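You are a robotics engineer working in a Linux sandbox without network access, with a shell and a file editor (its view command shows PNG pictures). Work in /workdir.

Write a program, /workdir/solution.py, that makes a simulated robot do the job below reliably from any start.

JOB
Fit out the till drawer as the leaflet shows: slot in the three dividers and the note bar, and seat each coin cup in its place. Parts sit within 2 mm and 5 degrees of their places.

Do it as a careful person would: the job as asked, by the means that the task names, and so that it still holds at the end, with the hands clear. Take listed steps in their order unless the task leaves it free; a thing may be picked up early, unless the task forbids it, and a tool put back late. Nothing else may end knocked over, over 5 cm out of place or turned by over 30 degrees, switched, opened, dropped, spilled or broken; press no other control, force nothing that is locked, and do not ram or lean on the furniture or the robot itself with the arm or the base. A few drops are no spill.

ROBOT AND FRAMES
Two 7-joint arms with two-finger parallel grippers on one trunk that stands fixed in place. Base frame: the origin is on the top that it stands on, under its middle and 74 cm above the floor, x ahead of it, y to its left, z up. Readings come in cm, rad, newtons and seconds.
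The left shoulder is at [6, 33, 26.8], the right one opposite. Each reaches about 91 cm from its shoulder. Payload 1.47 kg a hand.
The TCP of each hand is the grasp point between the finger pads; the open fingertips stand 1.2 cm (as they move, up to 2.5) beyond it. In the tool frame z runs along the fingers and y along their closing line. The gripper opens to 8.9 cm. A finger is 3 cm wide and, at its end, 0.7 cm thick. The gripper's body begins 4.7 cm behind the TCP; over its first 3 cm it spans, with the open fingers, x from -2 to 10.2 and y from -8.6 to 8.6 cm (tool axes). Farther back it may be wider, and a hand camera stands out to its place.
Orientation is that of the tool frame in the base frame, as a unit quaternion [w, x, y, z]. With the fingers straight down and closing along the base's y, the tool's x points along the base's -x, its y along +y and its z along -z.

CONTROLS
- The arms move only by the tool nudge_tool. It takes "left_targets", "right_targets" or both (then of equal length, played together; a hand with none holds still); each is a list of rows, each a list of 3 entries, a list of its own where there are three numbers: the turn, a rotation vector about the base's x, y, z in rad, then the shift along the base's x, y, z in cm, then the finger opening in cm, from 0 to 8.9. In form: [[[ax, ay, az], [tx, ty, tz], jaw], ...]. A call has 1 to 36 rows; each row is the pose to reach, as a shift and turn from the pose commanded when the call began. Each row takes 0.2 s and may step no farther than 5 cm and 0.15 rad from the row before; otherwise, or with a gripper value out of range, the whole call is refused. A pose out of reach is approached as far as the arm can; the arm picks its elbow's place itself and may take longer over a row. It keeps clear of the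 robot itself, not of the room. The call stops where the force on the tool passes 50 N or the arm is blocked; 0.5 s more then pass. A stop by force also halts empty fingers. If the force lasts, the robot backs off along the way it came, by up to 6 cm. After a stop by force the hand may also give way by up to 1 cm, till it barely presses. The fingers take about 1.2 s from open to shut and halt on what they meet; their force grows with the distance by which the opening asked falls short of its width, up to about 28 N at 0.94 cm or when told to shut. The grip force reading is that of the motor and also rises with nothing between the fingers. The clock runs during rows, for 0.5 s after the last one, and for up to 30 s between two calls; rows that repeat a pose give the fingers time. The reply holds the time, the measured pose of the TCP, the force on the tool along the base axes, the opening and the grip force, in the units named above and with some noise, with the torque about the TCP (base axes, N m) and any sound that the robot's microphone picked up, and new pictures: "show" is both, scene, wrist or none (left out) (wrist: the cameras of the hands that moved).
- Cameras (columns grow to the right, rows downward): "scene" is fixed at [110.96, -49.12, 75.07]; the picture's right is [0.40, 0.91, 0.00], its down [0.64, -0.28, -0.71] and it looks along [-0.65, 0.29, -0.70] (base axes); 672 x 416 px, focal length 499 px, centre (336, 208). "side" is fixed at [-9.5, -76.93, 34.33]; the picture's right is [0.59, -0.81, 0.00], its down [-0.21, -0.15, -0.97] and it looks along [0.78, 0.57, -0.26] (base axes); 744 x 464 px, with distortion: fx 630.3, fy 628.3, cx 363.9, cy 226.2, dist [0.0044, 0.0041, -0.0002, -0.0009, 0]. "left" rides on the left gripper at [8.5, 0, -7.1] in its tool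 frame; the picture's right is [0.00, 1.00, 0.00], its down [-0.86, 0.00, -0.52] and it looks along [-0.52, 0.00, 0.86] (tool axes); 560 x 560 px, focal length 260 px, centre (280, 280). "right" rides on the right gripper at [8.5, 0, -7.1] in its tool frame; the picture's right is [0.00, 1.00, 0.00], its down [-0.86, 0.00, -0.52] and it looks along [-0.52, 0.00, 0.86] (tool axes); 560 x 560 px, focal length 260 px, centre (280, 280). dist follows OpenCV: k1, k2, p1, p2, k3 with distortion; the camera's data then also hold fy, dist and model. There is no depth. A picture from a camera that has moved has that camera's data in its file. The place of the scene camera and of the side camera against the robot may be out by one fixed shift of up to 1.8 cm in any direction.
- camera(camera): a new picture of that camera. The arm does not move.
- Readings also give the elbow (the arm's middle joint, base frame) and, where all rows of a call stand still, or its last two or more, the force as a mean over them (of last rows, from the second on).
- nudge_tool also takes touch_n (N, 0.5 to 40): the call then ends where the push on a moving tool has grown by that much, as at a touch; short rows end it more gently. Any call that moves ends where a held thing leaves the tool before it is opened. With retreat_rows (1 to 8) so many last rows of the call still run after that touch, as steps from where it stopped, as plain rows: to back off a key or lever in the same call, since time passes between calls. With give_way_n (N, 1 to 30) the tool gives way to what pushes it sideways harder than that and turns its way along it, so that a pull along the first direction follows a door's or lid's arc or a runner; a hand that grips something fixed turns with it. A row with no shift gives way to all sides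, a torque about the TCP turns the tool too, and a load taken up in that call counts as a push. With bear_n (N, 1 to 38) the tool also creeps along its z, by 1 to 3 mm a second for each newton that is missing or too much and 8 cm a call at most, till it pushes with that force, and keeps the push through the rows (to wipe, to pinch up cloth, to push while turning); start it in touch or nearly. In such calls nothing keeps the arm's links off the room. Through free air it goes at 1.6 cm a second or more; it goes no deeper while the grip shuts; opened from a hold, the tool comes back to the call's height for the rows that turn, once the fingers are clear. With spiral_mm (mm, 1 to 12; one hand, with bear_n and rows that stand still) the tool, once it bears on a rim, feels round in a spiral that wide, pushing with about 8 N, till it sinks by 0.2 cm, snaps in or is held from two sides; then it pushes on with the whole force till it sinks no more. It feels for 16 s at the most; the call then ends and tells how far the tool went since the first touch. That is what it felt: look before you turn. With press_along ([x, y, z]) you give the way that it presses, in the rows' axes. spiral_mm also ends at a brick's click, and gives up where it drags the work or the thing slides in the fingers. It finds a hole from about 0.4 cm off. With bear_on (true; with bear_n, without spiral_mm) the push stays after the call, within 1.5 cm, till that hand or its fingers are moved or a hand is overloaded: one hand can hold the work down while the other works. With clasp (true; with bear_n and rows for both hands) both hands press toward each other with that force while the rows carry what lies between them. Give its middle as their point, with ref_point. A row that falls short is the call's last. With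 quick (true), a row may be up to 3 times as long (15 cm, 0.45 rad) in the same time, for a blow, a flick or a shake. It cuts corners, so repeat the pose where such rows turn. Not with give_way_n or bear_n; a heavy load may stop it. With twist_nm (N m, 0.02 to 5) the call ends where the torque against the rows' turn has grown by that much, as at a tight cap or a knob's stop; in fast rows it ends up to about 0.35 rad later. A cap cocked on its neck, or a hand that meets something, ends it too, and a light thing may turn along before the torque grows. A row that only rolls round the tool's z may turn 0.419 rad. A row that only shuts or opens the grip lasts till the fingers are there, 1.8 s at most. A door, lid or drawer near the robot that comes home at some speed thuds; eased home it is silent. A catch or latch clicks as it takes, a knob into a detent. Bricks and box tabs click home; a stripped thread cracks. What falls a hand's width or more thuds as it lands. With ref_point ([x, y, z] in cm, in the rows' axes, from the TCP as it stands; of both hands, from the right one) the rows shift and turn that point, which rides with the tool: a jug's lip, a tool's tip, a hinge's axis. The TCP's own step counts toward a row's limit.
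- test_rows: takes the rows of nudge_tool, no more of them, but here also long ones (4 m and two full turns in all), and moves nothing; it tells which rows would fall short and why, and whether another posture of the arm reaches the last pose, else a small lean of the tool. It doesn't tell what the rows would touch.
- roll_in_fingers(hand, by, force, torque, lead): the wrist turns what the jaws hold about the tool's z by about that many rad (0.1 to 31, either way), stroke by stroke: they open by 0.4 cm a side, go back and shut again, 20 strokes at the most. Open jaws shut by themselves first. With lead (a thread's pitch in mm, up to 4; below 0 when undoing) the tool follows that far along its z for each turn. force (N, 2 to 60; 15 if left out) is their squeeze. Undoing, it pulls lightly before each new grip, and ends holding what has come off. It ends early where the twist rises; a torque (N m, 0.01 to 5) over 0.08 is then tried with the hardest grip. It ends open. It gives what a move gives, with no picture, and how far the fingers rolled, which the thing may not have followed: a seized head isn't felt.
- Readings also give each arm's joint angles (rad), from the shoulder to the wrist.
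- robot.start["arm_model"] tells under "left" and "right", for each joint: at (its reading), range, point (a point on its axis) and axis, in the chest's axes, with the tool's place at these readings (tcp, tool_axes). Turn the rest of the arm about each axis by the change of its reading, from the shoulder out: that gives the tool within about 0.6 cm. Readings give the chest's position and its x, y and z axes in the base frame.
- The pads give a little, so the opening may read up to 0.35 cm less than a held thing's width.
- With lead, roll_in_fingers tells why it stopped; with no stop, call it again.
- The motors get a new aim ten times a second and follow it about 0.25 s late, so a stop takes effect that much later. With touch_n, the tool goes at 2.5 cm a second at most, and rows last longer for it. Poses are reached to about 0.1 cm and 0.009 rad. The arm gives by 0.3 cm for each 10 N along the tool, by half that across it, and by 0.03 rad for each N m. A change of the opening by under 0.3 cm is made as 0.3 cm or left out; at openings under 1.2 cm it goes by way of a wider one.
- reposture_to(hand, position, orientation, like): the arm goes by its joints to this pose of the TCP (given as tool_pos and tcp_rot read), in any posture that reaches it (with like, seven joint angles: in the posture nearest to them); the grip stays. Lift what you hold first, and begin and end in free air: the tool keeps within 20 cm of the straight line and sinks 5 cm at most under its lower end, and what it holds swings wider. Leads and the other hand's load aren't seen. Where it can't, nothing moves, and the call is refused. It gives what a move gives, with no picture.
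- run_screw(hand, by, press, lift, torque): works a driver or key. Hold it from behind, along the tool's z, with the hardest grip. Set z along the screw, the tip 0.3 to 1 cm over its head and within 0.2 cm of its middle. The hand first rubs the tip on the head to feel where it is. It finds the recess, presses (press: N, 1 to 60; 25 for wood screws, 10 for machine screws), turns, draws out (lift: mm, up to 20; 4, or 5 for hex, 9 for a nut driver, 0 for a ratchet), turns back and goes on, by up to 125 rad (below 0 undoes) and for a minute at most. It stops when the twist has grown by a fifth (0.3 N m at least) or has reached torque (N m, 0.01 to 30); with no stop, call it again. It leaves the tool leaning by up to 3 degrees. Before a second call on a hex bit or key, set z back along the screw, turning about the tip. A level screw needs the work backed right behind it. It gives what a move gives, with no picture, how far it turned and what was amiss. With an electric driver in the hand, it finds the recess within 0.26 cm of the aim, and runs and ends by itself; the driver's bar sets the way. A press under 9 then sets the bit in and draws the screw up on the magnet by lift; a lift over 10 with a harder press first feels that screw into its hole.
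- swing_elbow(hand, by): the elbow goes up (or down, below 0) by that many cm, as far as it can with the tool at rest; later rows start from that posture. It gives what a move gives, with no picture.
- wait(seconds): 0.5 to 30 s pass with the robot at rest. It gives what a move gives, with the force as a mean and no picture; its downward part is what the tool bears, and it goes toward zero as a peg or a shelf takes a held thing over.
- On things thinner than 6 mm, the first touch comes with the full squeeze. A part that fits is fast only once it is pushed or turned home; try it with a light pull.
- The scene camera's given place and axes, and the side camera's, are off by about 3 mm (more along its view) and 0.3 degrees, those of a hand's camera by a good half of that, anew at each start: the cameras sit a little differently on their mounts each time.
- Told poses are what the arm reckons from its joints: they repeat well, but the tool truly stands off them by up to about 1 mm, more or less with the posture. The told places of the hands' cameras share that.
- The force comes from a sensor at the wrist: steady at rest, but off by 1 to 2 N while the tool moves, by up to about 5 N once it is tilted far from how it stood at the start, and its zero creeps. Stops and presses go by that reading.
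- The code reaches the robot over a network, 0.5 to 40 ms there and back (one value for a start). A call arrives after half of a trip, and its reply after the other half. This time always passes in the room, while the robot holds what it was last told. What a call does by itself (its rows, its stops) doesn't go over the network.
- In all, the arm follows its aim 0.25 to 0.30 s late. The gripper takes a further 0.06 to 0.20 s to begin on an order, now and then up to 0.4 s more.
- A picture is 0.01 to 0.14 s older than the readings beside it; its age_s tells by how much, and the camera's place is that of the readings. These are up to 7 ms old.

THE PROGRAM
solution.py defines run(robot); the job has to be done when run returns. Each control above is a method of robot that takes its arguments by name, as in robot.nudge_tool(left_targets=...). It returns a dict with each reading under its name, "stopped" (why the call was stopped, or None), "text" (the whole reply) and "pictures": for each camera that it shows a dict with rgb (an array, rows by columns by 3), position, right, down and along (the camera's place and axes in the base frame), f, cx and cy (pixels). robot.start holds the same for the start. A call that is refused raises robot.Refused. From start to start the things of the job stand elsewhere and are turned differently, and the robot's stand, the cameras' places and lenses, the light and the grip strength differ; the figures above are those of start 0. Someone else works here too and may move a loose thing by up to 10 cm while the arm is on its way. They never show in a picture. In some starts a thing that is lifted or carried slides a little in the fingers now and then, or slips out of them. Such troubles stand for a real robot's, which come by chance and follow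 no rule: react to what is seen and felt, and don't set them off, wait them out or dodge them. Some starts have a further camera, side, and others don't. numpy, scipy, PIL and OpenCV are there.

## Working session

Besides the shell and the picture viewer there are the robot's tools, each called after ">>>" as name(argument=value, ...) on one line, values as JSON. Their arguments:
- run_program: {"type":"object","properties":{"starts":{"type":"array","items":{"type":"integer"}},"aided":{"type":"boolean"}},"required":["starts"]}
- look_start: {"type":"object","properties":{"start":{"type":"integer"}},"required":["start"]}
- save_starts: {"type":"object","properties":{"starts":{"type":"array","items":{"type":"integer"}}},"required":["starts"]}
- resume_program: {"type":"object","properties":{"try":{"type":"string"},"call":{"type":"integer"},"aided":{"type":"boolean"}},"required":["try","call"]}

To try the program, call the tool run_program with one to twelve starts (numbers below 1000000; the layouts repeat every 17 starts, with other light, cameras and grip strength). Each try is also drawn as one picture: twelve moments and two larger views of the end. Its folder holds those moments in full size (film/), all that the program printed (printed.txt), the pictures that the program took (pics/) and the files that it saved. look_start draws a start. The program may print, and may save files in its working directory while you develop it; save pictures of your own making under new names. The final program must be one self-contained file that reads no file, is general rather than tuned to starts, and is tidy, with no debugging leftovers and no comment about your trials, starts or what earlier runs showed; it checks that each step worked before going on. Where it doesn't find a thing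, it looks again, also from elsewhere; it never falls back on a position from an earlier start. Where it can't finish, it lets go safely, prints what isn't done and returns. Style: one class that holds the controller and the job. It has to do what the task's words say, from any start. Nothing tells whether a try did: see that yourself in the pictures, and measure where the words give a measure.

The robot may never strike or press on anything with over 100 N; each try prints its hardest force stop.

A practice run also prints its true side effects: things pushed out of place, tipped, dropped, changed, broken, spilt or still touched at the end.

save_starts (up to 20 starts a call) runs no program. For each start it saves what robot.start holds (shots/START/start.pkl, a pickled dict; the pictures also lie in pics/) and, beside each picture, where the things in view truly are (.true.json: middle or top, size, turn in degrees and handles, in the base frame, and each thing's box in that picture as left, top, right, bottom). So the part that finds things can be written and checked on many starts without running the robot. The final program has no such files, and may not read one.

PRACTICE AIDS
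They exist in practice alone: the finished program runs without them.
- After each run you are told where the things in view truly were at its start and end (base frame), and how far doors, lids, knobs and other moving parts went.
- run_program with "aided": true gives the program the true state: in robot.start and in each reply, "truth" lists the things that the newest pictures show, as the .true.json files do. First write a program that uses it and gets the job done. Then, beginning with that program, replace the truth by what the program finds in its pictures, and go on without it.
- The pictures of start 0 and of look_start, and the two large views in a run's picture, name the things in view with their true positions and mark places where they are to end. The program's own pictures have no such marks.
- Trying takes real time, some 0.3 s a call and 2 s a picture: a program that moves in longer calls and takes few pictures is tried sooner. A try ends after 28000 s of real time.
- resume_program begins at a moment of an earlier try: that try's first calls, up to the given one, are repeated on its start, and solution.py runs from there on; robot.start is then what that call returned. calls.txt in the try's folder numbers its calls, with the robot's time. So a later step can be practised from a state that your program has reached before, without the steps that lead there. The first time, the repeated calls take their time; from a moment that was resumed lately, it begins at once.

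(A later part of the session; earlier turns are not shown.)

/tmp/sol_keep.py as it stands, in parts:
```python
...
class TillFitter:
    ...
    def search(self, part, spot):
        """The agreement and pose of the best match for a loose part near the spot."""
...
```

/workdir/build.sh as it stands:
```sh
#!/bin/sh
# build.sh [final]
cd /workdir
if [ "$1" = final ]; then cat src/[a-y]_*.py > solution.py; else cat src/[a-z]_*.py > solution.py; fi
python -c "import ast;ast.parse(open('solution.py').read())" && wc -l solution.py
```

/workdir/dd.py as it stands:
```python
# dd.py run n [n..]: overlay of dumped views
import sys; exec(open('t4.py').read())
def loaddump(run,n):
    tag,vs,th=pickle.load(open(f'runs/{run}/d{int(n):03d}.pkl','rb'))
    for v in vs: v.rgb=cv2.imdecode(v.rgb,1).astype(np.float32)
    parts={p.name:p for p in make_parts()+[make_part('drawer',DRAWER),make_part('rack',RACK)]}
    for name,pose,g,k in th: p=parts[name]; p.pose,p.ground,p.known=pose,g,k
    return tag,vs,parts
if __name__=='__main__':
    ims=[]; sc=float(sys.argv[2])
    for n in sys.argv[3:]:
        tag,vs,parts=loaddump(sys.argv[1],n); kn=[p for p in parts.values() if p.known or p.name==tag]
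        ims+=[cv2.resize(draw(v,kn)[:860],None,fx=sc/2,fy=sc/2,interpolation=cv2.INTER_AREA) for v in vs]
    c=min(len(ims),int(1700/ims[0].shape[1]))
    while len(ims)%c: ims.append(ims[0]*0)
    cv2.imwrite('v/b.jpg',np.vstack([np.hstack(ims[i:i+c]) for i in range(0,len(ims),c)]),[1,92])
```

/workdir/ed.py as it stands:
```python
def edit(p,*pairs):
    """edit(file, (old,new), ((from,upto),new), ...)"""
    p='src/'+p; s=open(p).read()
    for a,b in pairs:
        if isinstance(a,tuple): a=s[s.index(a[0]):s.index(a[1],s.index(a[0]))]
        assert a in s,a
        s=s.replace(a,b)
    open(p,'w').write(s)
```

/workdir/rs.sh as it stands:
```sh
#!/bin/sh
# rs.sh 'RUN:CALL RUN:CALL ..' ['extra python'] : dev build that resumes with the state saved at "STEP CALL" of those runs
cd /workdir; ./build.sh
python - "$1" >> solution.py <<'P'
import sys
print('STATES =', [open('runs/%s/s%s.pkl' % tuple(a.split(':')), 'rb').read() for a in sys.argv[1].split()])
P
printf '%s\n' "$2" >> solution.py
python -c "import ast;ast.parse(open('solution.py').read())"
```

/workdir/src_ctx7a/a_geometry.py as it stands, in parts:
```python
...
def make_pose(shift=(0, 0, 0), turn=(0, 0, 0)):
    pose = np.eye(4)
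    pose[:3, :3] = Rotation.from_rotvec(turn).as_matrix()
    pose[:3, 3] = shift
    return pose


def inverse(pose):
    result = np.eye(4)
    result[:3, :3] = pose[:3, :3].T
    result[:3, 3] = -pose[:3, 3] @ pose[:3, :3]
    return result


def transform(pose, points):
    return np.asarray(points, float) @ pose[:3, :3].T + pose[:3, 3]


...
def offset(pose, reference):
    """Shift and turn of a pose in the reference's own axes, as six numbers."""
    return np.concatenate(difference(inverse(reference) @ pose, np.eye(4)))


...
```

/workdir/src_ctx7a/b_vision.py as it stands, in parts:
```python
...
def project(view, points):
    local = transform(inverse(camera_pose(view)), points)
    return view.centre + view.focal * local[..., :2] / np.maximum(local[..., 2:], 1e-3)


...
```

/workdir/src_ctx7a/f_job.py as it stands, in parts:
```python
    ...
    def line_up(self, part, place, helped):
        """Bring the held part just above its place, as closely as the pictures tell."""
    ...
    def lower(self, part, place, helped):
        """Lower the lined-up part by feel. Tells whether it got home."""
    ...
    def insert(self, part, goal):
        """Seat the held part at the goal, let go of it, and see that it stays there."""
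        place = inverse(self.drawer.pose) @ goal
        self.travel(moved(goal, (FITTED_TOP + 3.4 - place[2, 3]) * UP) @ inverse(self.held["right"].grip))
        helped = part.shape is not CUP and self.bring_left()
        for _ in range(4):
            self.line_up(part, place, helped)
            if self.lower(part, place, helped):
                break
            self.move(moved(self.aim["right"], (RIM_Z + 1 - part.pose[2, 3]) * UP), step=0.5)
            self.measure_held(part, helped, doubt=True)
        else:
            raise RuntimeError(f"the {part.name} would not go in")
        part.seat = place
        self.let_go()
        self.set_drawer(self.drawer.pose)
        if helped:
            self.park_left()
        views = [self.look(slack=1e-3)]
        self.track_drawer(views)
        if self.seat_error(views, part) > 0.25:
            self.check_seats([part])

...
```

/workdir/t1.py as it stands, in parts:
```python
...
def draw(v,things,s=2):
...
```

```bash
cd /workdir; cat > t17.py <<'E'
# crop of the left views round the part
import sys; exec(open('dd.py').read().split("if __name__")[0])
ims=[]
for n in sys.argv[2:]:
    tag,vs,parts=loaddump(sys.argv[1],n); kn=[p for p in parts.values() if p.known or p.name==tag]
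    v=vs[-1]; px=project(v,transform(parts[tag].pose,parts[tag].shape.corners)); c=px.mean(0).astype(int)
    raw=cv2.resize(v.rgb.clip(0,255).astype(np.uint8)[:,:,::-1],None,fx=2,fy=2,interpolation=cv2.INTER_CUBIC)
    im=draw(v,kn)
    x,y=max(2*c[0]-200,0),max(2*c[1]-200,0)
    ims.append(np.vstack([cv2.resize(i[y:y+400,x:x+400],(560,560),interpolation=cv2.INTER_CUBIC) for i in (raw,im)]))
cv2.imwrite('v/b.jpg',np.hstack(ims),[1,92])
E
python t17.py 034_start123 22 23 28
```

```text
(no output)
```

View /workdir/v/b.jpg

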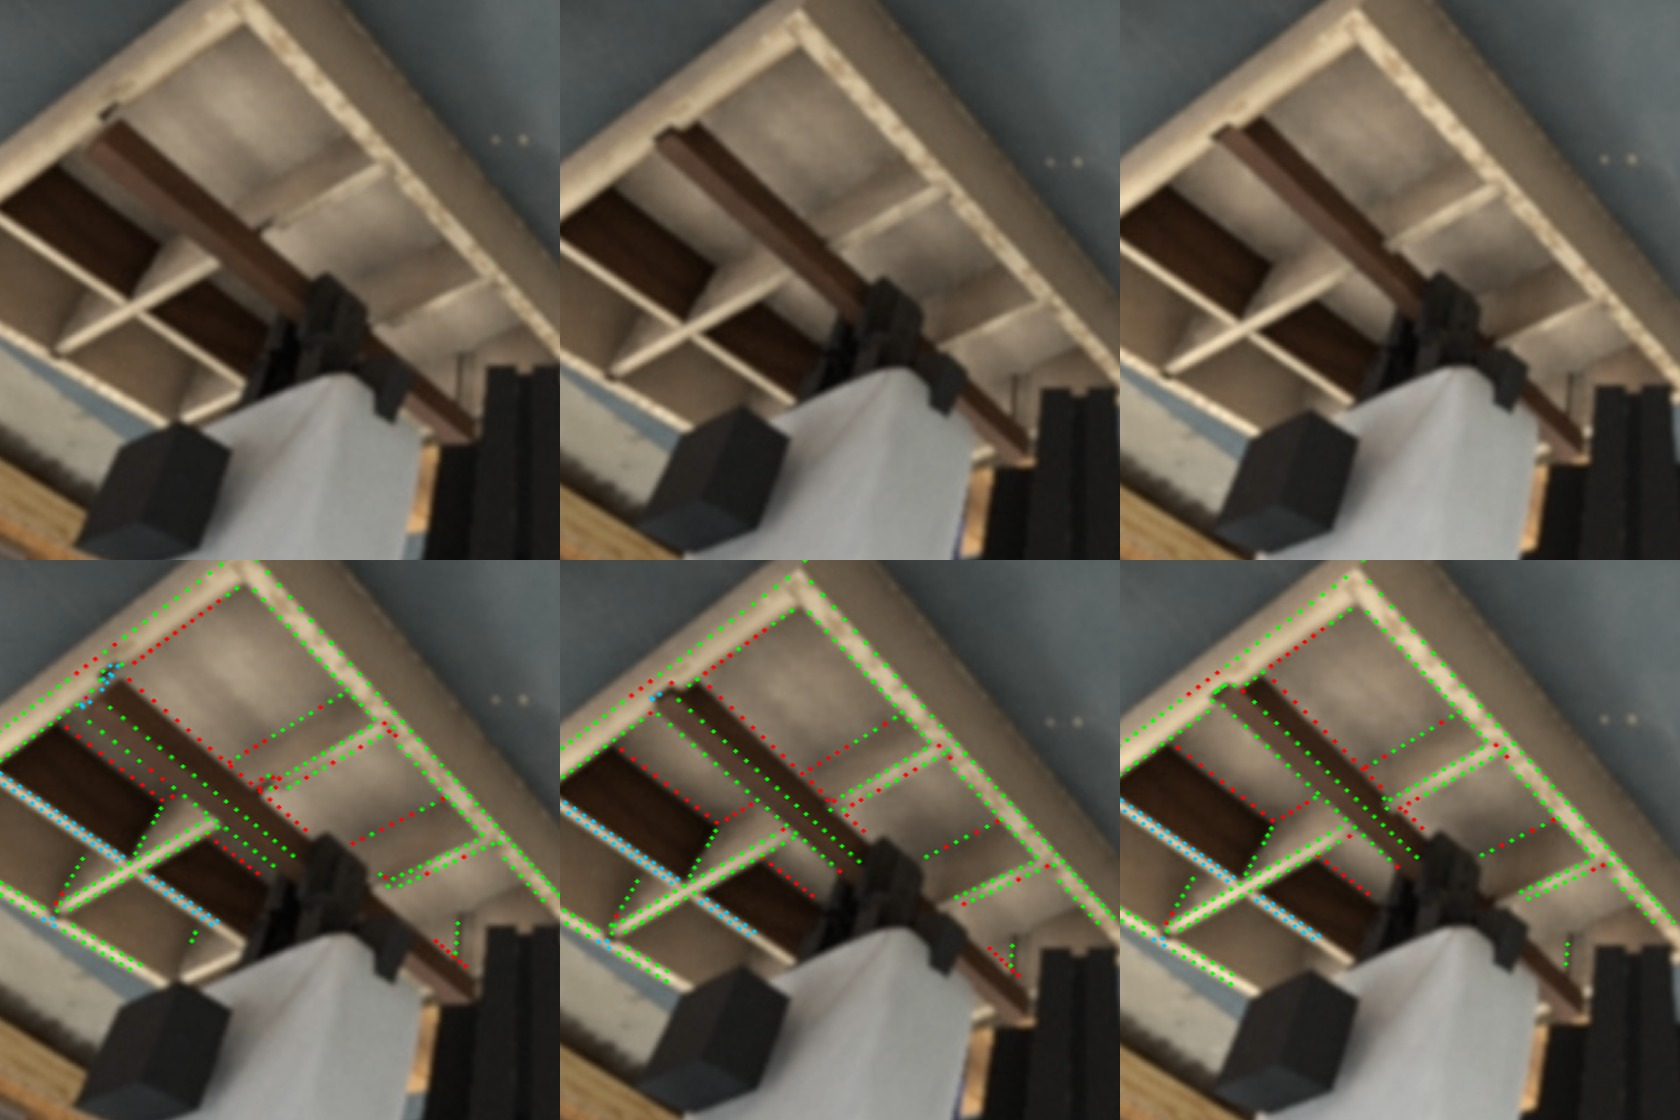

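```bash
cd /workdir; cat > t18.py <<'E'
import re,glob,numpy as np
for d in sorted(glob.glob('runs/02[0-9]_*')+glob.glob('runs/03*')):
    try: L=open(d+'/dev.txt').read().split('\n')
    except: continue
    part=''
    for i,l in enumerate(L[:-1]):
        m=re.search(r'confirm: (.*?) \[',l)
        if m: part=m.group(1)
        m=re.search(r'feel_to: short (\S+) F (\[.*?\]) T (\[.*?\])',l)
        n=re.search(r'measure_held: d(\d+) off \[(.*?)\] \[(.*?)\]',L[i+1])
        if m and n and 'cup' not in part:
            o=np.array(n.group(2).split(),float); r=np.array(n.group(3).split(),float)
            prev='line_up' in L[i-1] or 'line_up' in L[i-3]
            if prev and abs(r[1])>24 and o[2]>1.5: print(d[5:],part[:12],'d'+n.group(1),'F',m.group(2),'T',m.group(3),'off',o,'rot',r)
E
python t18.py | cut -c1-170
```

```text
021_start16 note bar d38 F [-0.3, -0.4, 1.8] T [0.02, 0.17, -0.01] off [ 5.5  -0.64  5.44] rot [  4.3 -65.4   3.4]
021_start16 note bar d41 F [-2.4, -0.4, 2.4] T [0.01, -0.39, -0.03] off [-0.25  0.26  4.32] rot [-2.8 59.9 -2. ]
024_start12 first note d d30 F [-0.7, -1.8, 0.2] T [-0.08, -0.01, -0.02] off [ 0.    5.38 50.23] rot [ 13.4 -31.    2. ]
024_start12 first note d d61 F [1.1, -1.0, 4.2] T [0.34, -0.04, -0.18] off [-2.04  0.94 45.64] rot [ 3.8 95.4 -9. ]
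024_start12 first note d d64 F [1.3, -1.1, 4.3] T [0.23, -0.03, -0.11] off [-3.05  0.96 46.17] rot [  0.7  85.6 -15. ]
024_start12 first note d d68 F [-0.9, 0.2, 0.1] T [0.06, 0.03, -0.07] off [-2.1   0.43 45.83] rot [-1.9 52.5 -5.6]
024_start12 first note d d71 F [1.5, -2.1, 4.6] T [0.28, -0.03, -0.17] off [-7.48  1.09 47.03] rot [ 7.2 77.5 -8.1]
024_start15 second note  d28 F [1.0, -0.2, 3.6] T [-0.01, 0.29, 0.02] off [-2.13  0.07 43.37] rot [ 4.2 53.4  3. ]
024_start15 second note  d31 F [0.7, -0.2, 3.1] T [-0.03, 0.38, 0.03] off [ 0.07 -0.05 43.97] rot [ 4.6 45.2  2.3]
024_start15 second note  d35 F [0.8, -1.4, 3.2] T [-0.04, 0.36, 0.14] off [ 0.27 -0.6  42.41] rot [-1.4 62.  -1.7]
024_start15 second note  d38 F [1.5, -0.7, 3.3] T [-0.03, 0.35, 0.07] off [-1.07  0.27 42.15] rot [-3.4 66.7  1.8]
024_start15 second note  d43 F [0.0, -0.1, 0.3] T [0.0, -0.23, 0.0] off [-18.22   0.96  21.39] rot [  1.1 286.8  -2.1]
024_start25 note bar d28 F [-1.7, -0.4, 2.7] T [-0.02, -0.22, -0.04] off [2.54 0.   6.21] rot [ -2.4 -51.5  -0.6]
029_start3 note bar d34 F [-0.3, 0.2, 0.7] T [0.04, 0.03, -0.01] off [0.96 0.13 2.57] rot [  1.  -75.4   2.4]
029_start3 note bar d38 F [0.4, -0.1, 2.3] T [0.02, 0.36, 0.01] off [-0.09 -0.14  3.69] rot [-2.4 27.   0.8]
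033_start107 second note  d21 F [-0.1, -0.4, 0.8] T [0.13, 0.03, 0.03] off [-0.48 -0.12  1.73] rot [ 7.7 25.8  0.5]
033_start107 note bar d33 F [0.3, -0.2, 1.3] T [0.0, 0.09, 0.02] off [-0.93 -0.03  2.88] rot [  4.5 -36.5   1.4]
033_start107 note bar d45 F [0.0, -0.5, 3.3] T [0.04, 0.37, 0.06] off [-2.31 -0.23  7.4 ] rot [-0.1 44.7  2.7]
033_start108 note bar d24 F [-1.2, -0.2, 3.6] T [0.0, -0.52, -0.05] off [-3.14 -0.91  7.84] rot [-0.2 36.8 -0.7]
034_start115 coin divider d5 F [0.1, 0.0, 3.4] T [0.05, -0.39, -0.02] off [ 1.13  0.74 43.12] rot [  4.8 -40.3   6.7]
034_start116 note bar d26 F [0.2, -0.4, -0.5] T [0.06, 0.04, -0.01] off [-0.56 -0.17  7.86] rot [  2.7 -27.3   1.9]
034_start123 note bar d23 F [-2.8, -1.3, 3.1] T [0.08, -0.42, 0.02] off [ 0.29 -0.27  4.05] rot [-3.5 33.4 -3.2]
034_start123 note bar d28 F [-0.6, -0.4, 0.3] T [0.0, 0.0, 0.01] off [-0.92  0.03  2.52] rot [ 2.9 77.7 -0.1]
034_start123 note bar d32 F [-0.5, -0.3, -0.6] T [0.04, -0.05, 0.01] off [-0.63 -0.53  8.4 ] rot [-7.5 38.4  0.1]
034_start123 note bar d37 F [-0.9, -0.9, 2.4] T [0.12, -0.38, -0.05] off [-4.25  0.3   5.27] rot [-1.4 38.8 -3.9]
```

```bash
cd /workdir; python - <<'E'
from ed import edit
edit('f_job.py',
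('''        """Seat the held part at the goal, let go of it, and see that it stays there."""
        place = inverse(self.drawer.pose) @ goal
''','''        """Seat the held part at the goal, let go of it, and see that it stays there.

        Where one end catches on the wall and stays high, the next attempt aims a little away from that end.
        """
        place = target = inverse(self.drawer.pose) @ goal
'''),
('''            self.line_up(part, place, helped)
            if self.lower(part, place, helped):
                break
''','''            self.line_up(part, target, helped)
            if self.lower(part, place, helped):
                break
            tilt = offset(part.pose, self.drawer.pose @ place)[4] * part.shape.high[0]
            target = target @ make_pose((0.1 * np.sign(tilt) * (abs(tilt) > 0.25), 0, 0))
'''))
E
sed -n '/STEP 242/,/STEP 25/p' runs/034_start113/dev.txt | cut -c1-170; grep -n "" runs/034_start113/calls.txt | sed -n 232,240p | cut -c1-200;  python dd.py 034_start113 1.3 45 47 48
```

```text
STEP 242
[344] travel: [ 53. -19.  26.] [ 0.2  0.1  0.1  1.9 -0.   1.2  0.3] roll 0.3
STEP 244
[349] travel: [ 27. -21.  19.] [ 0.4 -0.8  0.2  2.8  0.1  1.2  0.4] roll 0.5
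[352] travel: [ 28. -20.  19.] [-0.  -0.8  0.5  2.8  0.4  1.2  1.8] roll 2.1
[352] search_cup: blue cup (28, -21) 0.94 [ 24.56 -16.49   4.13] [ 0.5  0.5 46. ]
[352] plan: blue cup tool [0.1 0.  3.9] z [-0.1  0.  -1. ] w 0.5/1.9
[360] travel: [ 25. -16.  13.] [ 0.6 -0.5  0.2  2.8  0.1  1.  -0.2] roll -0.1
[360] confirm: blue cup [ 24.58 -16.54   4.18] [ 0.6  0.3 45.5] 0.86 d47
[365] feel_to: short 0.01 F [0.1, 0.0, 0.3] T [0.02, 0.02, 0.0] w 1.88 
[365] confirm: blue cup [ 24.64 -16.52   4.18] [ 0.4  0.  45.5] 0.81 d48
[366] set_jaw: right 0.0 -> 0.47 F [-0.1, 0.2, 0.4] [0.4, 0.3, 0.4]
STEP 257
232:232 327.4 s test_rows
233:233 330.8 s nudge_tool
234:234 330.9 s camera
235:235 331.9 s nudge_tool
236:236 335.0 s nudge_tool
237:237 335.8 s nudge_tool
238:238 337.8 s nudge_tool
239:239 338.5 s nudge_tool
240:240 339.3 s nudge_tool
```

View /workdir/v/b.jpg

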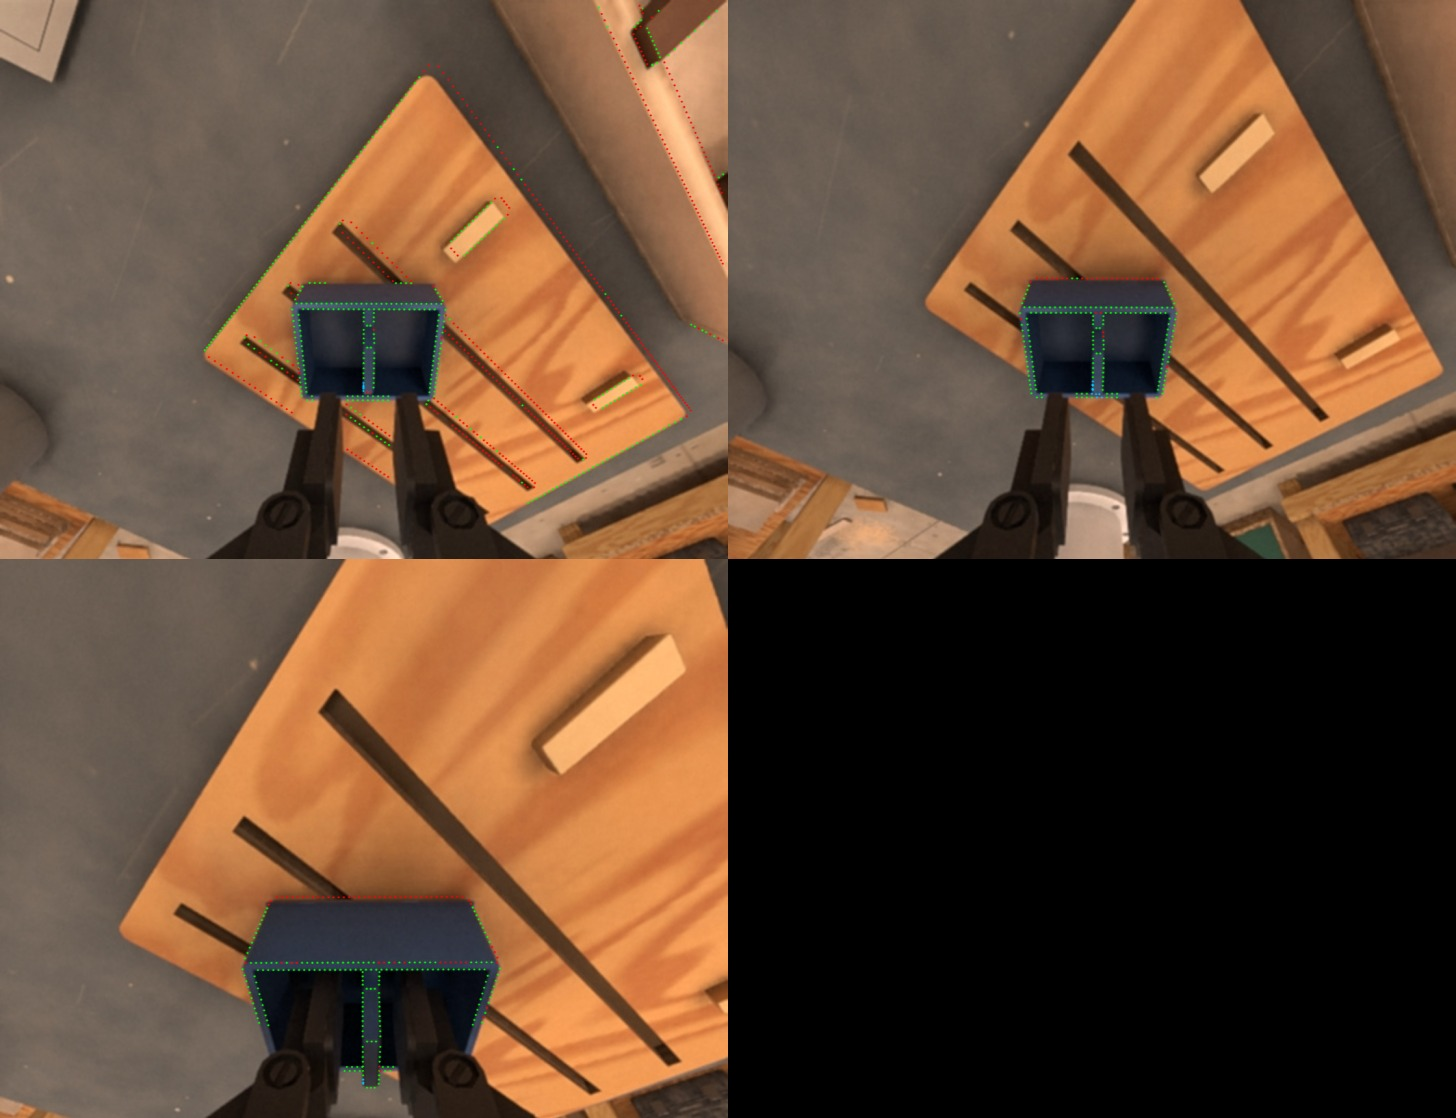

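```bash
cd /workdir; ./rs.sh '034_start123:112' 'TEST = lambda f: f.next_step()'
```

```text
1901 solution.py
```

>>> resume_program(try="034_start123", call=112)

```text
start 123: the program ran to its end; ended at 180 s after 36 calls; force stops 0; side effects: none; picture: runs/035_start123/film.png
truly, at the start (base frame, cm): till drawer middle [52.8, -18.8, 2.8], turned 12.0 degrees; walnut coin divider middle [23.3, -19.6, 2.9], turned 98.0 degrees; birch note divider middle [19.1, -20.2, 2.9], turned 98.0 degrees; birch note divider middle [27.6, -19.0, 2.9], turned -82.0 degrees; walnut note bar middle [31.9, -18.4, 3.5], turned 98.0 degrees; red coin cup middle [77.8, -11.8, 3.6], turned -133.0 degrees; yellow coin cup middle [78.3, -34.8, 3.6], turned -180.0 degrees; blue coin cup middle [74.3, -23.8, 3.6], turned -30.0 degrees; till drawer leaflet middle [54.5, 14.7, 13.3], turned 9.0 degrees; divider parts board middle [25.5, -19.3, 1.3], turned 8.0 degrees
truly, at the end (base frame, cm): till drawer middle [52.9, -18.8, 2.8], turned 12.0 degrees; walnut coin divider middle [53.8, -22.9, 2.9], turned -168.0 degrees; birch note divider middle [56.5, -17.0, 2.9], turned 102.0 degrees; birch note divider middle [48.9, -18.6, 2.9], turned 102.0 degrees; walnut note bar middle [51.9, -13.9, 5.2], turned -168.0 degrees; red coin cup middle [77.8, -11.8, 3.6], turned -133.0 degrees; yellow coin cup middle [78.3, -34.8, 3.6], turned -180.0 degrees; blue coin cup middle [74.3, -23.8, 3.6], turned -30.0 degrees; till drawer leaflet middle [54.5, 14.7, 13.3], turned 9.0 degrees; divider parts board middle [25.5, -19.3, 1.3], turned 8.0 degrees; coin cup board middle [77.5, -23.5, 0.6], turned 2.0 degrees
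```

```bash
cd /workdir; cut -c1-150 runs/035_start123/dev.txt
```

```text
STEP 112
[152] choose: [ 51.8 -13.9   4.3]
[156] travel: [ 52. -14.  12.] [-0.3  0.3  0.8  2.1 -0.3  0.8  0.4] roll 0.2
[158] bring_left: True [41.02  0.14 25.26] apart 17.7
[158] measure_held: d1 off [-1.07 -0.11 52.53] [ 3.3 -2.3 -3. ] ag 0.88 0.95 0.61 0.88 grip [0.08 0.03 2.18]
[161] feel_to: short 0.05 F [-0.5, -0.2, -0.2] T [0.03, -0.06, 0.0] w 1.2 
[161] measure_held: d2 off [ 1.03  0.42 17.19] [ 6.4  5.3 -4. ] ag 0.93 0.91 0.59 0.87 grip [-0.1   0.05  2.16]
[162] feel_to: short 0.04 F [-0.5, -0.2, -0.4] T [0.03, -0.06, 0.0] w 1.2 
[162] measure_held: d3 off [ 0.6  -0.41 16.91] [-8.7 -5.9 -3.4] ag 0.94 0.90 0.53 0.86 grip [-0.17 -0.03  2.19]
[164] feel_to: short 0.04 F [-0.3, -0.1, -0.3] T [0.01, -0.03, 0.01] w 1.2 
[164] line_up: aim err [ 0.2 -0.2 -0.   3.7 -2.3 -2.9]
[165] feel_to: short 0.23 F [-0.2, 0.1, 3.2] T [0.08, -0.43, 0.02] w 1.2 
[165] measure_held: d4 off [-3.01  0.43  4.87] [-5.8 37.9 -4.6] ag 0.86 0.90 0.57 0.89 grip [-0.02 -0.01  2.32]
[167] measure_held: d5 off [ 0.57  0.06 22.89] [-4.8 44.1 -2.5] ag 0.92 0.89 0.49 0.87 grip [-0.21  0.02  2.19]
[167] measure_held: d6 off [ 0.84 -0.08 22.64] [-10.6  40.5  -2.6] ag 0.92 0.92 0.53 0.88 grip [-0.24  0.    2.21]
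[171] feel_to: short 0.07 F [-0.3, -0.2, -0.4] T [0.04, -0.04, 0.0] w 1.2 
[171] measure_held: d7 off [ 0.4   0.13 16.82] [ 2.5 -3.1 -3.4] ag 0.93 0.91 0.51 0.88 grip [-0.12 -0.03  2.2 ]
[172] feel_to: short 0.05 F [-0.3, -0.3, -0.5] T [0.03, -0.04, 0.0] w 1.2 
[172] line_up: aim err [-0.1  0.4 -0.2 -2.5  0.4 -2.9]
[174] feel_to: short 0.03 F [-0.5, -0.3, -0.3] T [0.05, -0.06, 0.0] w 1.2 
[174] measure_held: d8 off [0.71 0.4  3.59] [ 8.2 10.6  0.1] ag 0.91 0.88 0.63 0.88 grip [-0.01  0.01  2.19]
[175] feel_to: short 0.32 F [-0.4, -0.3, 0.2] T [0.02, 0.0, 0.0] w 1.2 stopped in row 3 (righ
[175] measure_held: d9 off [ 3.61  0.38 -0.58] [ 1.2  3.8 -1.1] ag 0.91 0.92 0.62 0.89 grip [-0.31  0.03  2.23]
[177] set_jaw: right 2.4 -> 2.35 F [-0.4, -0.3, -0.2] [-0.4, 0.4, -1.0]
[180] park_left: [34.01 12.   35.99] [0.641, -0.428, 0.002, 2.077, 0.002, 1.491, -2.499]
[180] seat_error: note bar 0.06 0.66 n1
real 47 cpu 6
```

```bash
cd /workdir; tail -3 runs/032_start0/solution.py; ./build.sh; echo 'CHANCE=[.5,.4,.4,.5,.35,.35,.35];SEED=77;EARLY=0.45' >> solution.py
```

```text
        dbg(_tb.format_exc()); print('CRASH')
    dbg('real', round(_time.time() - t0), 'cpu', round(_time.process_time()))
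CHANCE=[.45,.45,.45,.35,.15,.15,.15];SEED=23;EARLY=0.8
1901 solution.py
```

>>> run_program(starts=[2,3,4,5,9,11,13,16,107,123])

```text
start 2: the program ran to its end; ended at 695 s after 429 calls; force stops 0; side effects: none; picture: runs/036_start2/film.png
truly, at the start (base frame, cm): till drawer middle [55.0, -15.0, 2.8], turned -4.0 degrees; walnut coin divider middle [27.5, -23.3, 2.9], turned 94.0 degrees; birch note divider middle [23.2, -23.6, 2.9], turned 94.0 degrees; birch note divider middle [31.8, -23.0, 2.9], turned -86.0 degrees; walnut note bar middle [36.2, -22.7, 3.5], turned 94.0 degrees; red coin cup middle [81.6, -12.8, 3.6], turned 130.0 degrees; yellow coin cup middle [72.2, -35.4, 3.3], turned -18.0 degrees; blue coin cup middle [78.4, -22.6, 3.6], turned 2.0 degrees; till drawer leaflet middle [57.1, 13.7, 13.3], turned 3.0 degrees; divider parts board middle [29.7, -23.1, 1.3], turned 4.0 degrees
truly, at the end (base frame, cm): till drawer middle [54.9, -15.0, 2.8], turned -4.0 degrees; walnut coin divider middle [54.6, -19.2, 2.9], turned 176.0 degrees; birch note divider middle [51.1, -13.7, 2.9], turned 86.0 degrees; birch note divider middle [58.9, -14.2, 2.9], turned 86.0 degrees; walnut note bar middle [55.3, -10.0, 5.2], turned 176.0 degrees; red coin cup middle [46.7, -21.7, 3.0], turned -4.0 degrees; yellow coin cup middle [54.4, -22.3, 3.0], turned 176.0 degrees; blue coin cup middle [62.2, -22.8, 3.0], turned -3.0 degrees; coin cup board middle [78.4, -22.6, 0.6], turned 2.0 degrees; till drawer leaflet middle [57.1, 13.7, 13.3], turned 3.0 degrees; divider parts board middle [29.6, -23.1, 1.3], turned 4.0 degrees
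the coin divider slipped out of the fingers
the second note divider slipped out of the fingers
the note bar slipped out of the fingers
the red cup slipped out of the fingers

start 3: the program ran to its end; ended at 767 s after 455 calls; force stops 0; side effects: none; picture: runs/036_start3/film.png
truly, at the start (base frame, cm): till drawer middle [54.8, -15.0, 2.8], turned 0.0 degrees; walnut coin divider middle [24.9, -19.7, 2.9], turned 107.0 degrees; birch note divider middle [20.8, -21.0, 2.9], turned 107.0 degrees; birch note divider middle [29.0, -18.5, 2.9], turned -73.0 degrees; walnut note bar middle [33.2, -17.2, 3.5], turned 107.0 degrees; red coin cup middle [71.9, -7.2, 3.3], turned -80.0 degrees; yellow coin cup middle [75.1, -31.1, 3.6], turned 85.0 degrees; blue coin cup middle [83.7, -12.6, 3.2], turned 88.0 degrees; till drawer leaflet middle [49.4, 16.5, 13.3], turned 9.0 degrees; divider parts board middle [27.0, -19.1, 1.3], turned 17.0 degrees
truly, at the end (base frame, cm): till drawer middle [54.8, -15.0, 2.8], turned 0.0 degrees; walnut coin divider middle [54.8, -19.2, 2.9], turned 0.0 degrees; birch note divider middle [58.7, -14.0, 2.9], turned 90.0 degrees; birch note divider middle [50.9, -14.0, 2.9], turned 90.0 degrees; walnut note bar middle [54.8, -10.0, 5.2], turned -180.0 degrees; red coin cup middle [47.1, -22.3, 3.0], turned -180.0 degrees; yellow coin cup middle [54.9, -22.3, 3.0], turned 0.0 degrees; blue coin cup middle [62.7, -22.2, 3.0], turned 0.0 degrees; coin cup board middle [77.8, -20.6, 0.6], turned 11.0 degrees; till drawer leaflet middle [49.4, 16.5, 13.3], turned 9.0 degrees; divider parts board middle [27.1, -19.1, 1.3], turned 16.0 degrees
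the coin divider slipped out of the fingers
the second note divider slipped out of the fingers
the note bar slipped out of the fingers

start 4: the program ran to its end; ended at 831 s after 481 calls; force stops 0; side effects: none; picture: runs/036_start4/film.png
truly, at the start (base frame, cm): till drawer middle [52.8, -18.8, 2.8], turned 12.0 degrees; walnut coin divider middle [23.3, -19.6, 2.9], turned 98.0 degrees; birch note divider middle [19.1, -20.2, 2.9], turned 98.0 degrees; birch note divider middle [27.6, -19.0, 2.9], turned -82.0 degrees; walnut note bar middle [31.9, -18.4, 3.5], turned 98.0 degrees; red coin cup middle [77.8, -11.8, 3.6], turned -133.0 degrees; yellow coin cup middle [78.3, -34.8, 3.6], turned -180.0 degrees; blue coin cup middle [74.3, -23.8, 3.6], turned -30.0 degrees; till drawer leaflet middle [54.5, 14.7, 13.3], turned 9.0 degrees; divider parts board middle [25.5, -19.3, 1.3], turned 8.0 degrees
truly, at the end (base frame, cm): till drawer middle [52.9, -18.8, 2.8], turned 12.0 degrees; walnut coin divider middle [53.8, -22.9, 2.9], turned 12.0 degrees; birch note divider middle [48.9, -18.6, 2.9], turned 102.0 degrees; birch note divider middle [56.5, -16.9, 2.9], turned 102.0 degrees; walnut note bar middle [51.9, -13.9, 5.2], turned 12.0 degrees; red coin cup middle [46.9, -27.6, 3.0], turned -168.0 degrees; yellow coin cup middle [54.5, -25.9, 3.0], turned 12.0 degrees; blue coin cup middle [62.1, -24.3, 3.0], turned 12.0 degrees; coin cup board middle [77.5, -23.5, 0.6], turned 2.0 degrees; divider parts board middle [25.5, -19.2, 1.3], turned 8.0 degrees; till drawer leaflet middle [54.5, 14.7, 13.3], turned 9.0 degrees
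the coin divider slipped out of the fingers
the first note divider slipped out of the fingers
the second note divider slipped out of the fingers
the note bar slipped out of the fingers
the blue cup slipped out of the fingers
the yellow cup slipped out of the fingers

start 5: the program ran to its end; ended at 1013 s after 575 calls; force stops 0; side effects: none; picture: runs/036_start5/film.png
truly, at the start (base frame, cm): till drawer middle [55.8, -15.8, 2.8], turned 1.0 degrees; walnut coin divider middle [27.4, -20.3, 2.9], turned 87.0 degrees; birch note divider middle [23.1, -20.1, 2.9], turned 87.0 degrees; birch note divider middle [31.7, -20.6, 2.9], turned -93.0 degrees; walnut note bar middle [36.1, -20.8, 3.5], turned 87.0 degrees; red coin cup middle [75.5, -11.0, 3.6], turned -102.0 degrees; yellow coin cup middle [77.2, -34.4, 3.6], turned 98.0 degrees; blue coin cup middle [75.1, -23.0, 3.6], turned 83.0 degrees; till drawer leaflet middle [49.3, 14.5, 13.3], turned -2.0 degrees; divider parts board middle [29.6, -20.5, 1.3], turned -3.0 degrees
truly, at the end (base frame, cm): till drawer middle [55.9, -15.8, 2.8], turned 1.0 degrees; walnut coin divider middle [56.0, -20.0, 2.9], turned 1.0 degrees; birch note divider middle [51.9, -14.9, 2.9], turned 91.0 degrees; birch note divider middle [59.8, -14.7, 2.9], turned 91.0 degrees; walnut note bar middle [55.8, -10.8, 5.2], turned 1.0 degrees; red coin cup middle [64.9, -15.9, 3.4], turned -89.0 degrees; yellow coin cup middle [56.1, -23.1, 3.0], turned -178.0 degrees; blue coin cup middle [63.9, -22.9, 3.0], turned -179.0 degrees; coin cup board middle [76.7, -23.5, 0.6], turned 0.0 degrees; till drawer leaflet middle [49.3, 14.5, 13.3], turned -2.0 degrees; divider parts board middle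 [29.5, -20.5, 1.3], turned -3.0 degrees
the first note divider slipped out of the fingers
the second note divider slipped out of the fingers
the red cup slipped out of the fingers
the blue cup slipped out of the fingers
the fingers met something on the way to the red cup
the fingers met something on the way to the red cup
the fingers met something on the way to the red cup
the fingers met something on the way to the red cup
the fingers met something on the way to the red cup
the fingers met something on the way to the red cup
Not done: red cup

start 9: the program ran to its end; ended at 840 s after 506 calls; force stops 0; side effects: none; picture: runs/036_start9/film.png
truly, at the start (base frame, cm): till drawer middle [54.5, -15.7, 2.8], turned 0.0 degrees; walnut coin divider middle [27.7, -20.9, 2.9], turned 84.0 degrees; birch note divider middle [23.4, -20.4, 2.9], turned 84.0 degrees; birch note divider middle [32.0, -21.3, 2.9], turned -96.0 degrees; walnut note bar middle [36.4, -21.8, 3.5], turned 84.0 degrees; red coin cup middle [73.2, -17.0, 3.6], turned -94.0 degrees; yellow coin cup middle [76.2, -33.8, 3.6], turned 167.0 degrees; blue coin cup middle [81.7, -22.0, 3.6], turned -141.0 degrees; till drawer leaflet middle [44.1, 15.8, 13.3], turned 9.0 degrees; divider parts board middle [29.9, -21.1, 1.3], turned -6.0 degrees
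truly, at the end (base frame, cm): till drawer middle [54.6, -15.7, 2.8], turned 0.0 degrees; walnut coin divider middle [54.6, -19.9, 2.9], turned 0.0 degrees; birch note divider middle [58.5, -14.7, 2.9], turned 90.0 degrees; birch note divider middle [50.7, -14.7, 2.9], turned 90.0 degrees; walnut note bar middle [54.7, -10.7, 5.2], turned 0.0 degrees; red coin cup middle [46.8, -23.0, 3.0], turned 180.0 degrees; yellow coin cup middle [54.6, -23.0, 3.0], turned 0.0 degrees; blue coin cup middle [62.4, -23.0, 3.0], turned -180.0 degrees; till drawer leaflet middle [44.1, 15.8, 13.3], turned 9.0 degrees; coin cup board middle [77.9, -22.2, 0.6], turned -5.0 degrees; divider parts board middle [29.8, -21.3, 1.3], turned -6.0 degrees
the first note divider slipped out of the fingers
the note bar slipped out of the fingers
the red cup slipped out of the fingers
the blue cup slipped out of the fingers
the blue cup slipped out of the fingers
the blue cup is not where it was

start 11: the program ran to its end; ended at 823 s after 390 calls; force stops 0; side effects: none; picture: runs/036_start11/film.png
truly, at the start (base frame, cm): till drawer middle [52.9, -17.4, 2.8], turned 1.0 degrees; walnut coin divider middle [26.4, -21.9, 2.9], turned 93.0 degrees; birch note divider middle [22.1, -22.1, 2.9], turned 93.0 degrees; birch note divider middle [30.7, -21.7, 2.9], turned -87.0 degrees; walnut note bar middle [35.1, -21.5, 3.5], turned 93.0 degrees; red coin cup middle [82.8, -10.9, 3.3], turned -15.0 degrees; yellow coin cup middle [70.0, -30.7, 3.3], turned 179.0 degrees; blue coin cup middle [76.4, -20.0, 3.6], turned 3.0 degrees; till drawer leaflet middle [45.2, 14.3, 13.3], turned 4.0 degrees; divider parts board middle [28.6, -21.8, 1.3], turned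 3.0 degrees; coin cup board middle [76.4, -20.0, 0.6], turned 3.0 degrees
truly, at the end (base frame, cm): till drawer middle [53.0, -17.4, 2.8], turned 1.0 degrees; walnut coin divider middle [53.1, -21.6, 2.9], turned 1.0 degrees; birch note divider middle [56.9, -16.3, 2.9], turned 91.0 degrees; birch note divider middle [49.1, -16.5, 2.9], turned 91.0 degrees; walnut note bar middle [39.9, -17.8, 0.9], turned 90.0 degrees; red coin cup middle [82.8, -10.9, 3.3], turned -15.0 degrees; yellow coin cup middle [70.0, -30.7, 3.3], turned 179.0 degrees; blue coin cup middle [76.4, -20.0, 3.6], turned 3.0 degrees; divider parts board middle [28.6, -21.8, 1.3], turned 3.0 degrees; till drawer leaflet middle [45.2, 14.3, 13.3], turned 4.0 degrees
the second note divider slipped out of the fingers
the note bar slipped out of the fingers
the hand can't get at the note bar
the hand can't get at the note bar
the hand can't get at the note bar
the hand can't get at the note bar
the hand can't get at the note bar
the hand can't get at the note bar
Not done: note bar, red cup, yellow cup, blue cup

start 13: the program ran to its end; ended at 424 s after 295 calls; force stops 0; side effects: none; picture: runs/036_start13/film.png
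truly, at the start (base frame, cm): till drawer middle [53.6, -18.5, 2.8], turned -6.0 degrees; walnut coin divider middle [26.5, -22.0, 2.9], turned 88.0 degrees; birch note divider middle [22.2, -21.8, 2.9], turned 88.0 degrees; birch note divider middle [30.8, -22.1, 2.9], turned -92.0 degrees; walnut note bar middle [35.2, -22.3, 3.5], turned 88.0 degrees; red coin cup middle [83.4, -12.8, 3.6], turned -22.0 degrees; yellow coin cup middle [74.8, -33.5, 3.6], turned 8.0 degrees; blue coin cup middle [82.7, -22.9, 3.6], turned 99.0 degrees; till drawer leaflet middle [45.0, 12.8, 13.3], turned -3.0 degrees; divider parts board middle [28.7, -22.0, 1.3], turned -2.0 degrees
truly, at the end (base frame, cm): till drawer middle [53.6, -18.5, 2.8], turned -6.0 degrees; walnut coin divider middle [53.1, -22.7, 2.9], turned 174.0 degrees; birch note divider middle [49.8, -17.1, 2.9], turned 84.0 degrees; birch note divider middle [57.6, -18.0, 2.9], turned 84.0 degrees; walnut note bar middle [54.1, -13.6, 5.2], turned 174.0 degrees; red coin cup middle [45.0, -24.9, 3.0], turned 173.0 degrees; yellow coin cup middle [52.8, -25.9, 3.0], turned -6.0 degrees; blue coin cup middle [60.5, -26.6, 3.0], turned 174.0 degrees; till drawer leaflet middle [45.0, 12.8, 13.3], turned -3.0 degrees; coin cup board middle [77.8, -20.7, 0.6], turned -6.0 degrees; divider parts board middle [28.6, -22.0, 1.3], turned -2.0 degrees
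the second note divider slipped out of the fingers
the blue cup slipped out of the fingers

start 16: the program ran to its end; ended at 461 s after 314 calls; force stops 0; side effects: none; picture: runs/036_start16/film.png
truly, at the start (base frame, cm): till drawer middle [53.9, -23.3, 2.8], turned -174.0 degrees; walnut coin divider middle [26.4, -21.8, 2.9], turned 91.0 degrees; birch note divider middle [22.1, -21.9, 2.9], turned 91.0 degrees; birch note divider middle [30.7, -21.8, 2.9], turned -89.0 degrees; walnut note bar middle [35.1, -21.7, 3.5], turned 91.0 degrees; red coin cup middle [73.6, -11.0, 3.6], turned 157.0 degrees; yellow coin cup middle [78.3, -33.4, 3.6], turned -40.0 degrees; blue coin cup middle [73.2, -23.5, 3.6], turned -113.0 degrees; till drawer leaflet middle [44.0, 16.3, 13.3], turned 6.0 degrees; divider parts board middle [28.6, -21.8, 1.3], turned 1.0 degrees; coin cup board middle [76.1, -22.3, 0.6], turned 3.0 degrees
truly, at the end (base frame, cm): till drawer middle [53.9, -23.2, 2.8], turned -174.0 degrees; walnut coin divider middle [53.5, -19.1, 2.9], turned -174.0 degrees; birch note divider middle [57.9, -23.9, 2.9], turned -84.0 degrees; birch note divider middle [50.1, -24.6, 2.9], turned -84.0 degrees; walnut note bar middle [54.4, -28.2, 5.2], turned 6.0 degrees; red coin cup middle [60.9, -15.2, 3.0], turned -174.0 degrees; yellow coin cup middle [53.2, -16.0, 3.0], turned 5.0 degrees; blue coin cup middle [45.4, -16.8, 3.0], turned 6.0 degrees; coin cup board middle [76.1, -22.3, 0.6], turned 3.0 degrees; till drawer leaflet middle [44.0, 16.3, 13.3], turned 6.0 degrees; divider parts board middle [28.6, -21.8, 1.3], turned 0.0 degrees
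the note bar slipped out of the fingers
the blue cup slipped out of the fingers

start 107: the program ran to its end; ended at 404 s after 273 calls; force stops 0; side effects: none; picture: runs/036_start107/film.png
truly, at the start (base frame, cm): till drawer middle [55.8, -15.8, 2.8], turned 1.0 degrees; walnut coin divider middle [27.4, -20.3, 2.9], turned 87.0 degrees; birch note divider middle [23.1, -20.1, 2.9], turned 87.0 degrees; birch note divider middle [31.7, -20.6, 2.9], turned -93.0 degrees; walnut note bar middle [36.1, -20.9, 3.5], turned 87.0 degrees; red coin cup middle [75.4, -11.0, 3.6], turned -102.0 degrees; yellow coin cup middle [77.2, -34.4, 3.6], turned 98.0 degrees; blue coin cup middle [75.1, -23.0, 3.6], turned 83.0 degrees; till drawer leaflet middle [49.3, 14.0, 13.3], turned -1.0 degrees; divider parts board middle [29.6, -20.5, 1.3], turned -3.0 degrees
truly, at the end (base frame, cm): till drawer middle [55.9, -15.8, 2.8], turned 1.0 degrees; walnut coin divider middle [56.0, -20.0, 2.9], turned 1.0 degrees; birch note divider middle [52.0, -14.9, 2.9], turned 91.0 degrees; birch note divider middle [59.8, -14.7, 2.9], turned 91.0 degrees; walnut note bar middle [55.8, -10.8, 5.2], turned 1.0 degrees; red coin cup middle [48.2, -23.3, 3.0], turned 1.0 degrees; yellow coin cup middle [56.1, -23.1, 3.0], turned -179.0 degrees; blue coin cup middle [63.9, -23.0, 3.0], turned -179.0 degrees; coin cup board middle [76.7, -23.5, 0.6], turned 0.0 degrees; till drawer leaflet middle [49.3, 14.0, 13.3], turned -1.0 degrees; divider parts board middle [29.6, -20.5, 1.3], turned -3.0 degrees
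the first note divider slipped out of the fingers
the yellow cup slipped out of the fingers

start 123: the program ran to its end; ended at 777 s after 470 calls; force stops 0; side effects: none; picture: runs/036_start123/film.png
truly, at the start (base frame, cm): till drawer middle [52.8, -18.8, 2.8], turned 12.0 degrees; walnut coin divider middle [23.3, -19.6, 2.9], turned 98.0 degrees; birch note divider middle [19.1, -20.2, 2.9], turned 98.0 degrees; birch note divider middle [27.6, -19.0, 2.9], turned -82.0 degrees; walnut note bar middle [31.9, -18.4, 3.5], turned 98.0 degrees; red coin cup middle [77.8, -11.8, 3.6], turned -133.0 degrees; yellow coin cup middle [78.3, -34.8, 3.6], turned -180.0 degrees; blue coin cup middle [74.3, -23.8, 3.6], turned -30.0 degrees; till drawer leaflet middle [54.5, 14.7, 13.3], turned 9.0 degrees; divider parts board middle [25.5, -19.3, 1.3], turned 8.0 degrees
truly, at the end (base frame, cm): till drawer middle [52.9, -18.7, 2.8], turned 13.0 degrees; walnut coin divider middle [53.9, -22.8, 2.9], turned -167.0 degrees; birch note divider middle [48.9, -18.6, 2.9], turned 103.0 degrees; birch note divider middle [56.6, -16.9, 2.9], turned 103.0 degrees; walnut note bar middle [51.9, -13.8, 5.2], turned 13.0 degrees; red coin cup middle [46.9, -27.5, 3.0], turned 13.0 degrees; yellow coin cup middle [54.6, -25.9, 3.0], turned 13.0 degrees; blue coin cup middle [62.2, -24.2, 3.0], turned 12.0 degrees; coin cup board middle [77.5, -23.5, 0.6], turned 2.0 degrees; divider parts board middle [25.6, -19.3, 1.3], turned 8.0 degrees; till drawer leaflet middle [54.5, 14.7, 13.3], turned 9.0 degrees
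the coin divider slipped out of the fingers
the first note divider slipped out of the fingers
the red cup slipped out of the fingers
the blue cup slipped out of the fingers
the yellow cup slipped out of the fingers
the yellow cup is not where it was
```

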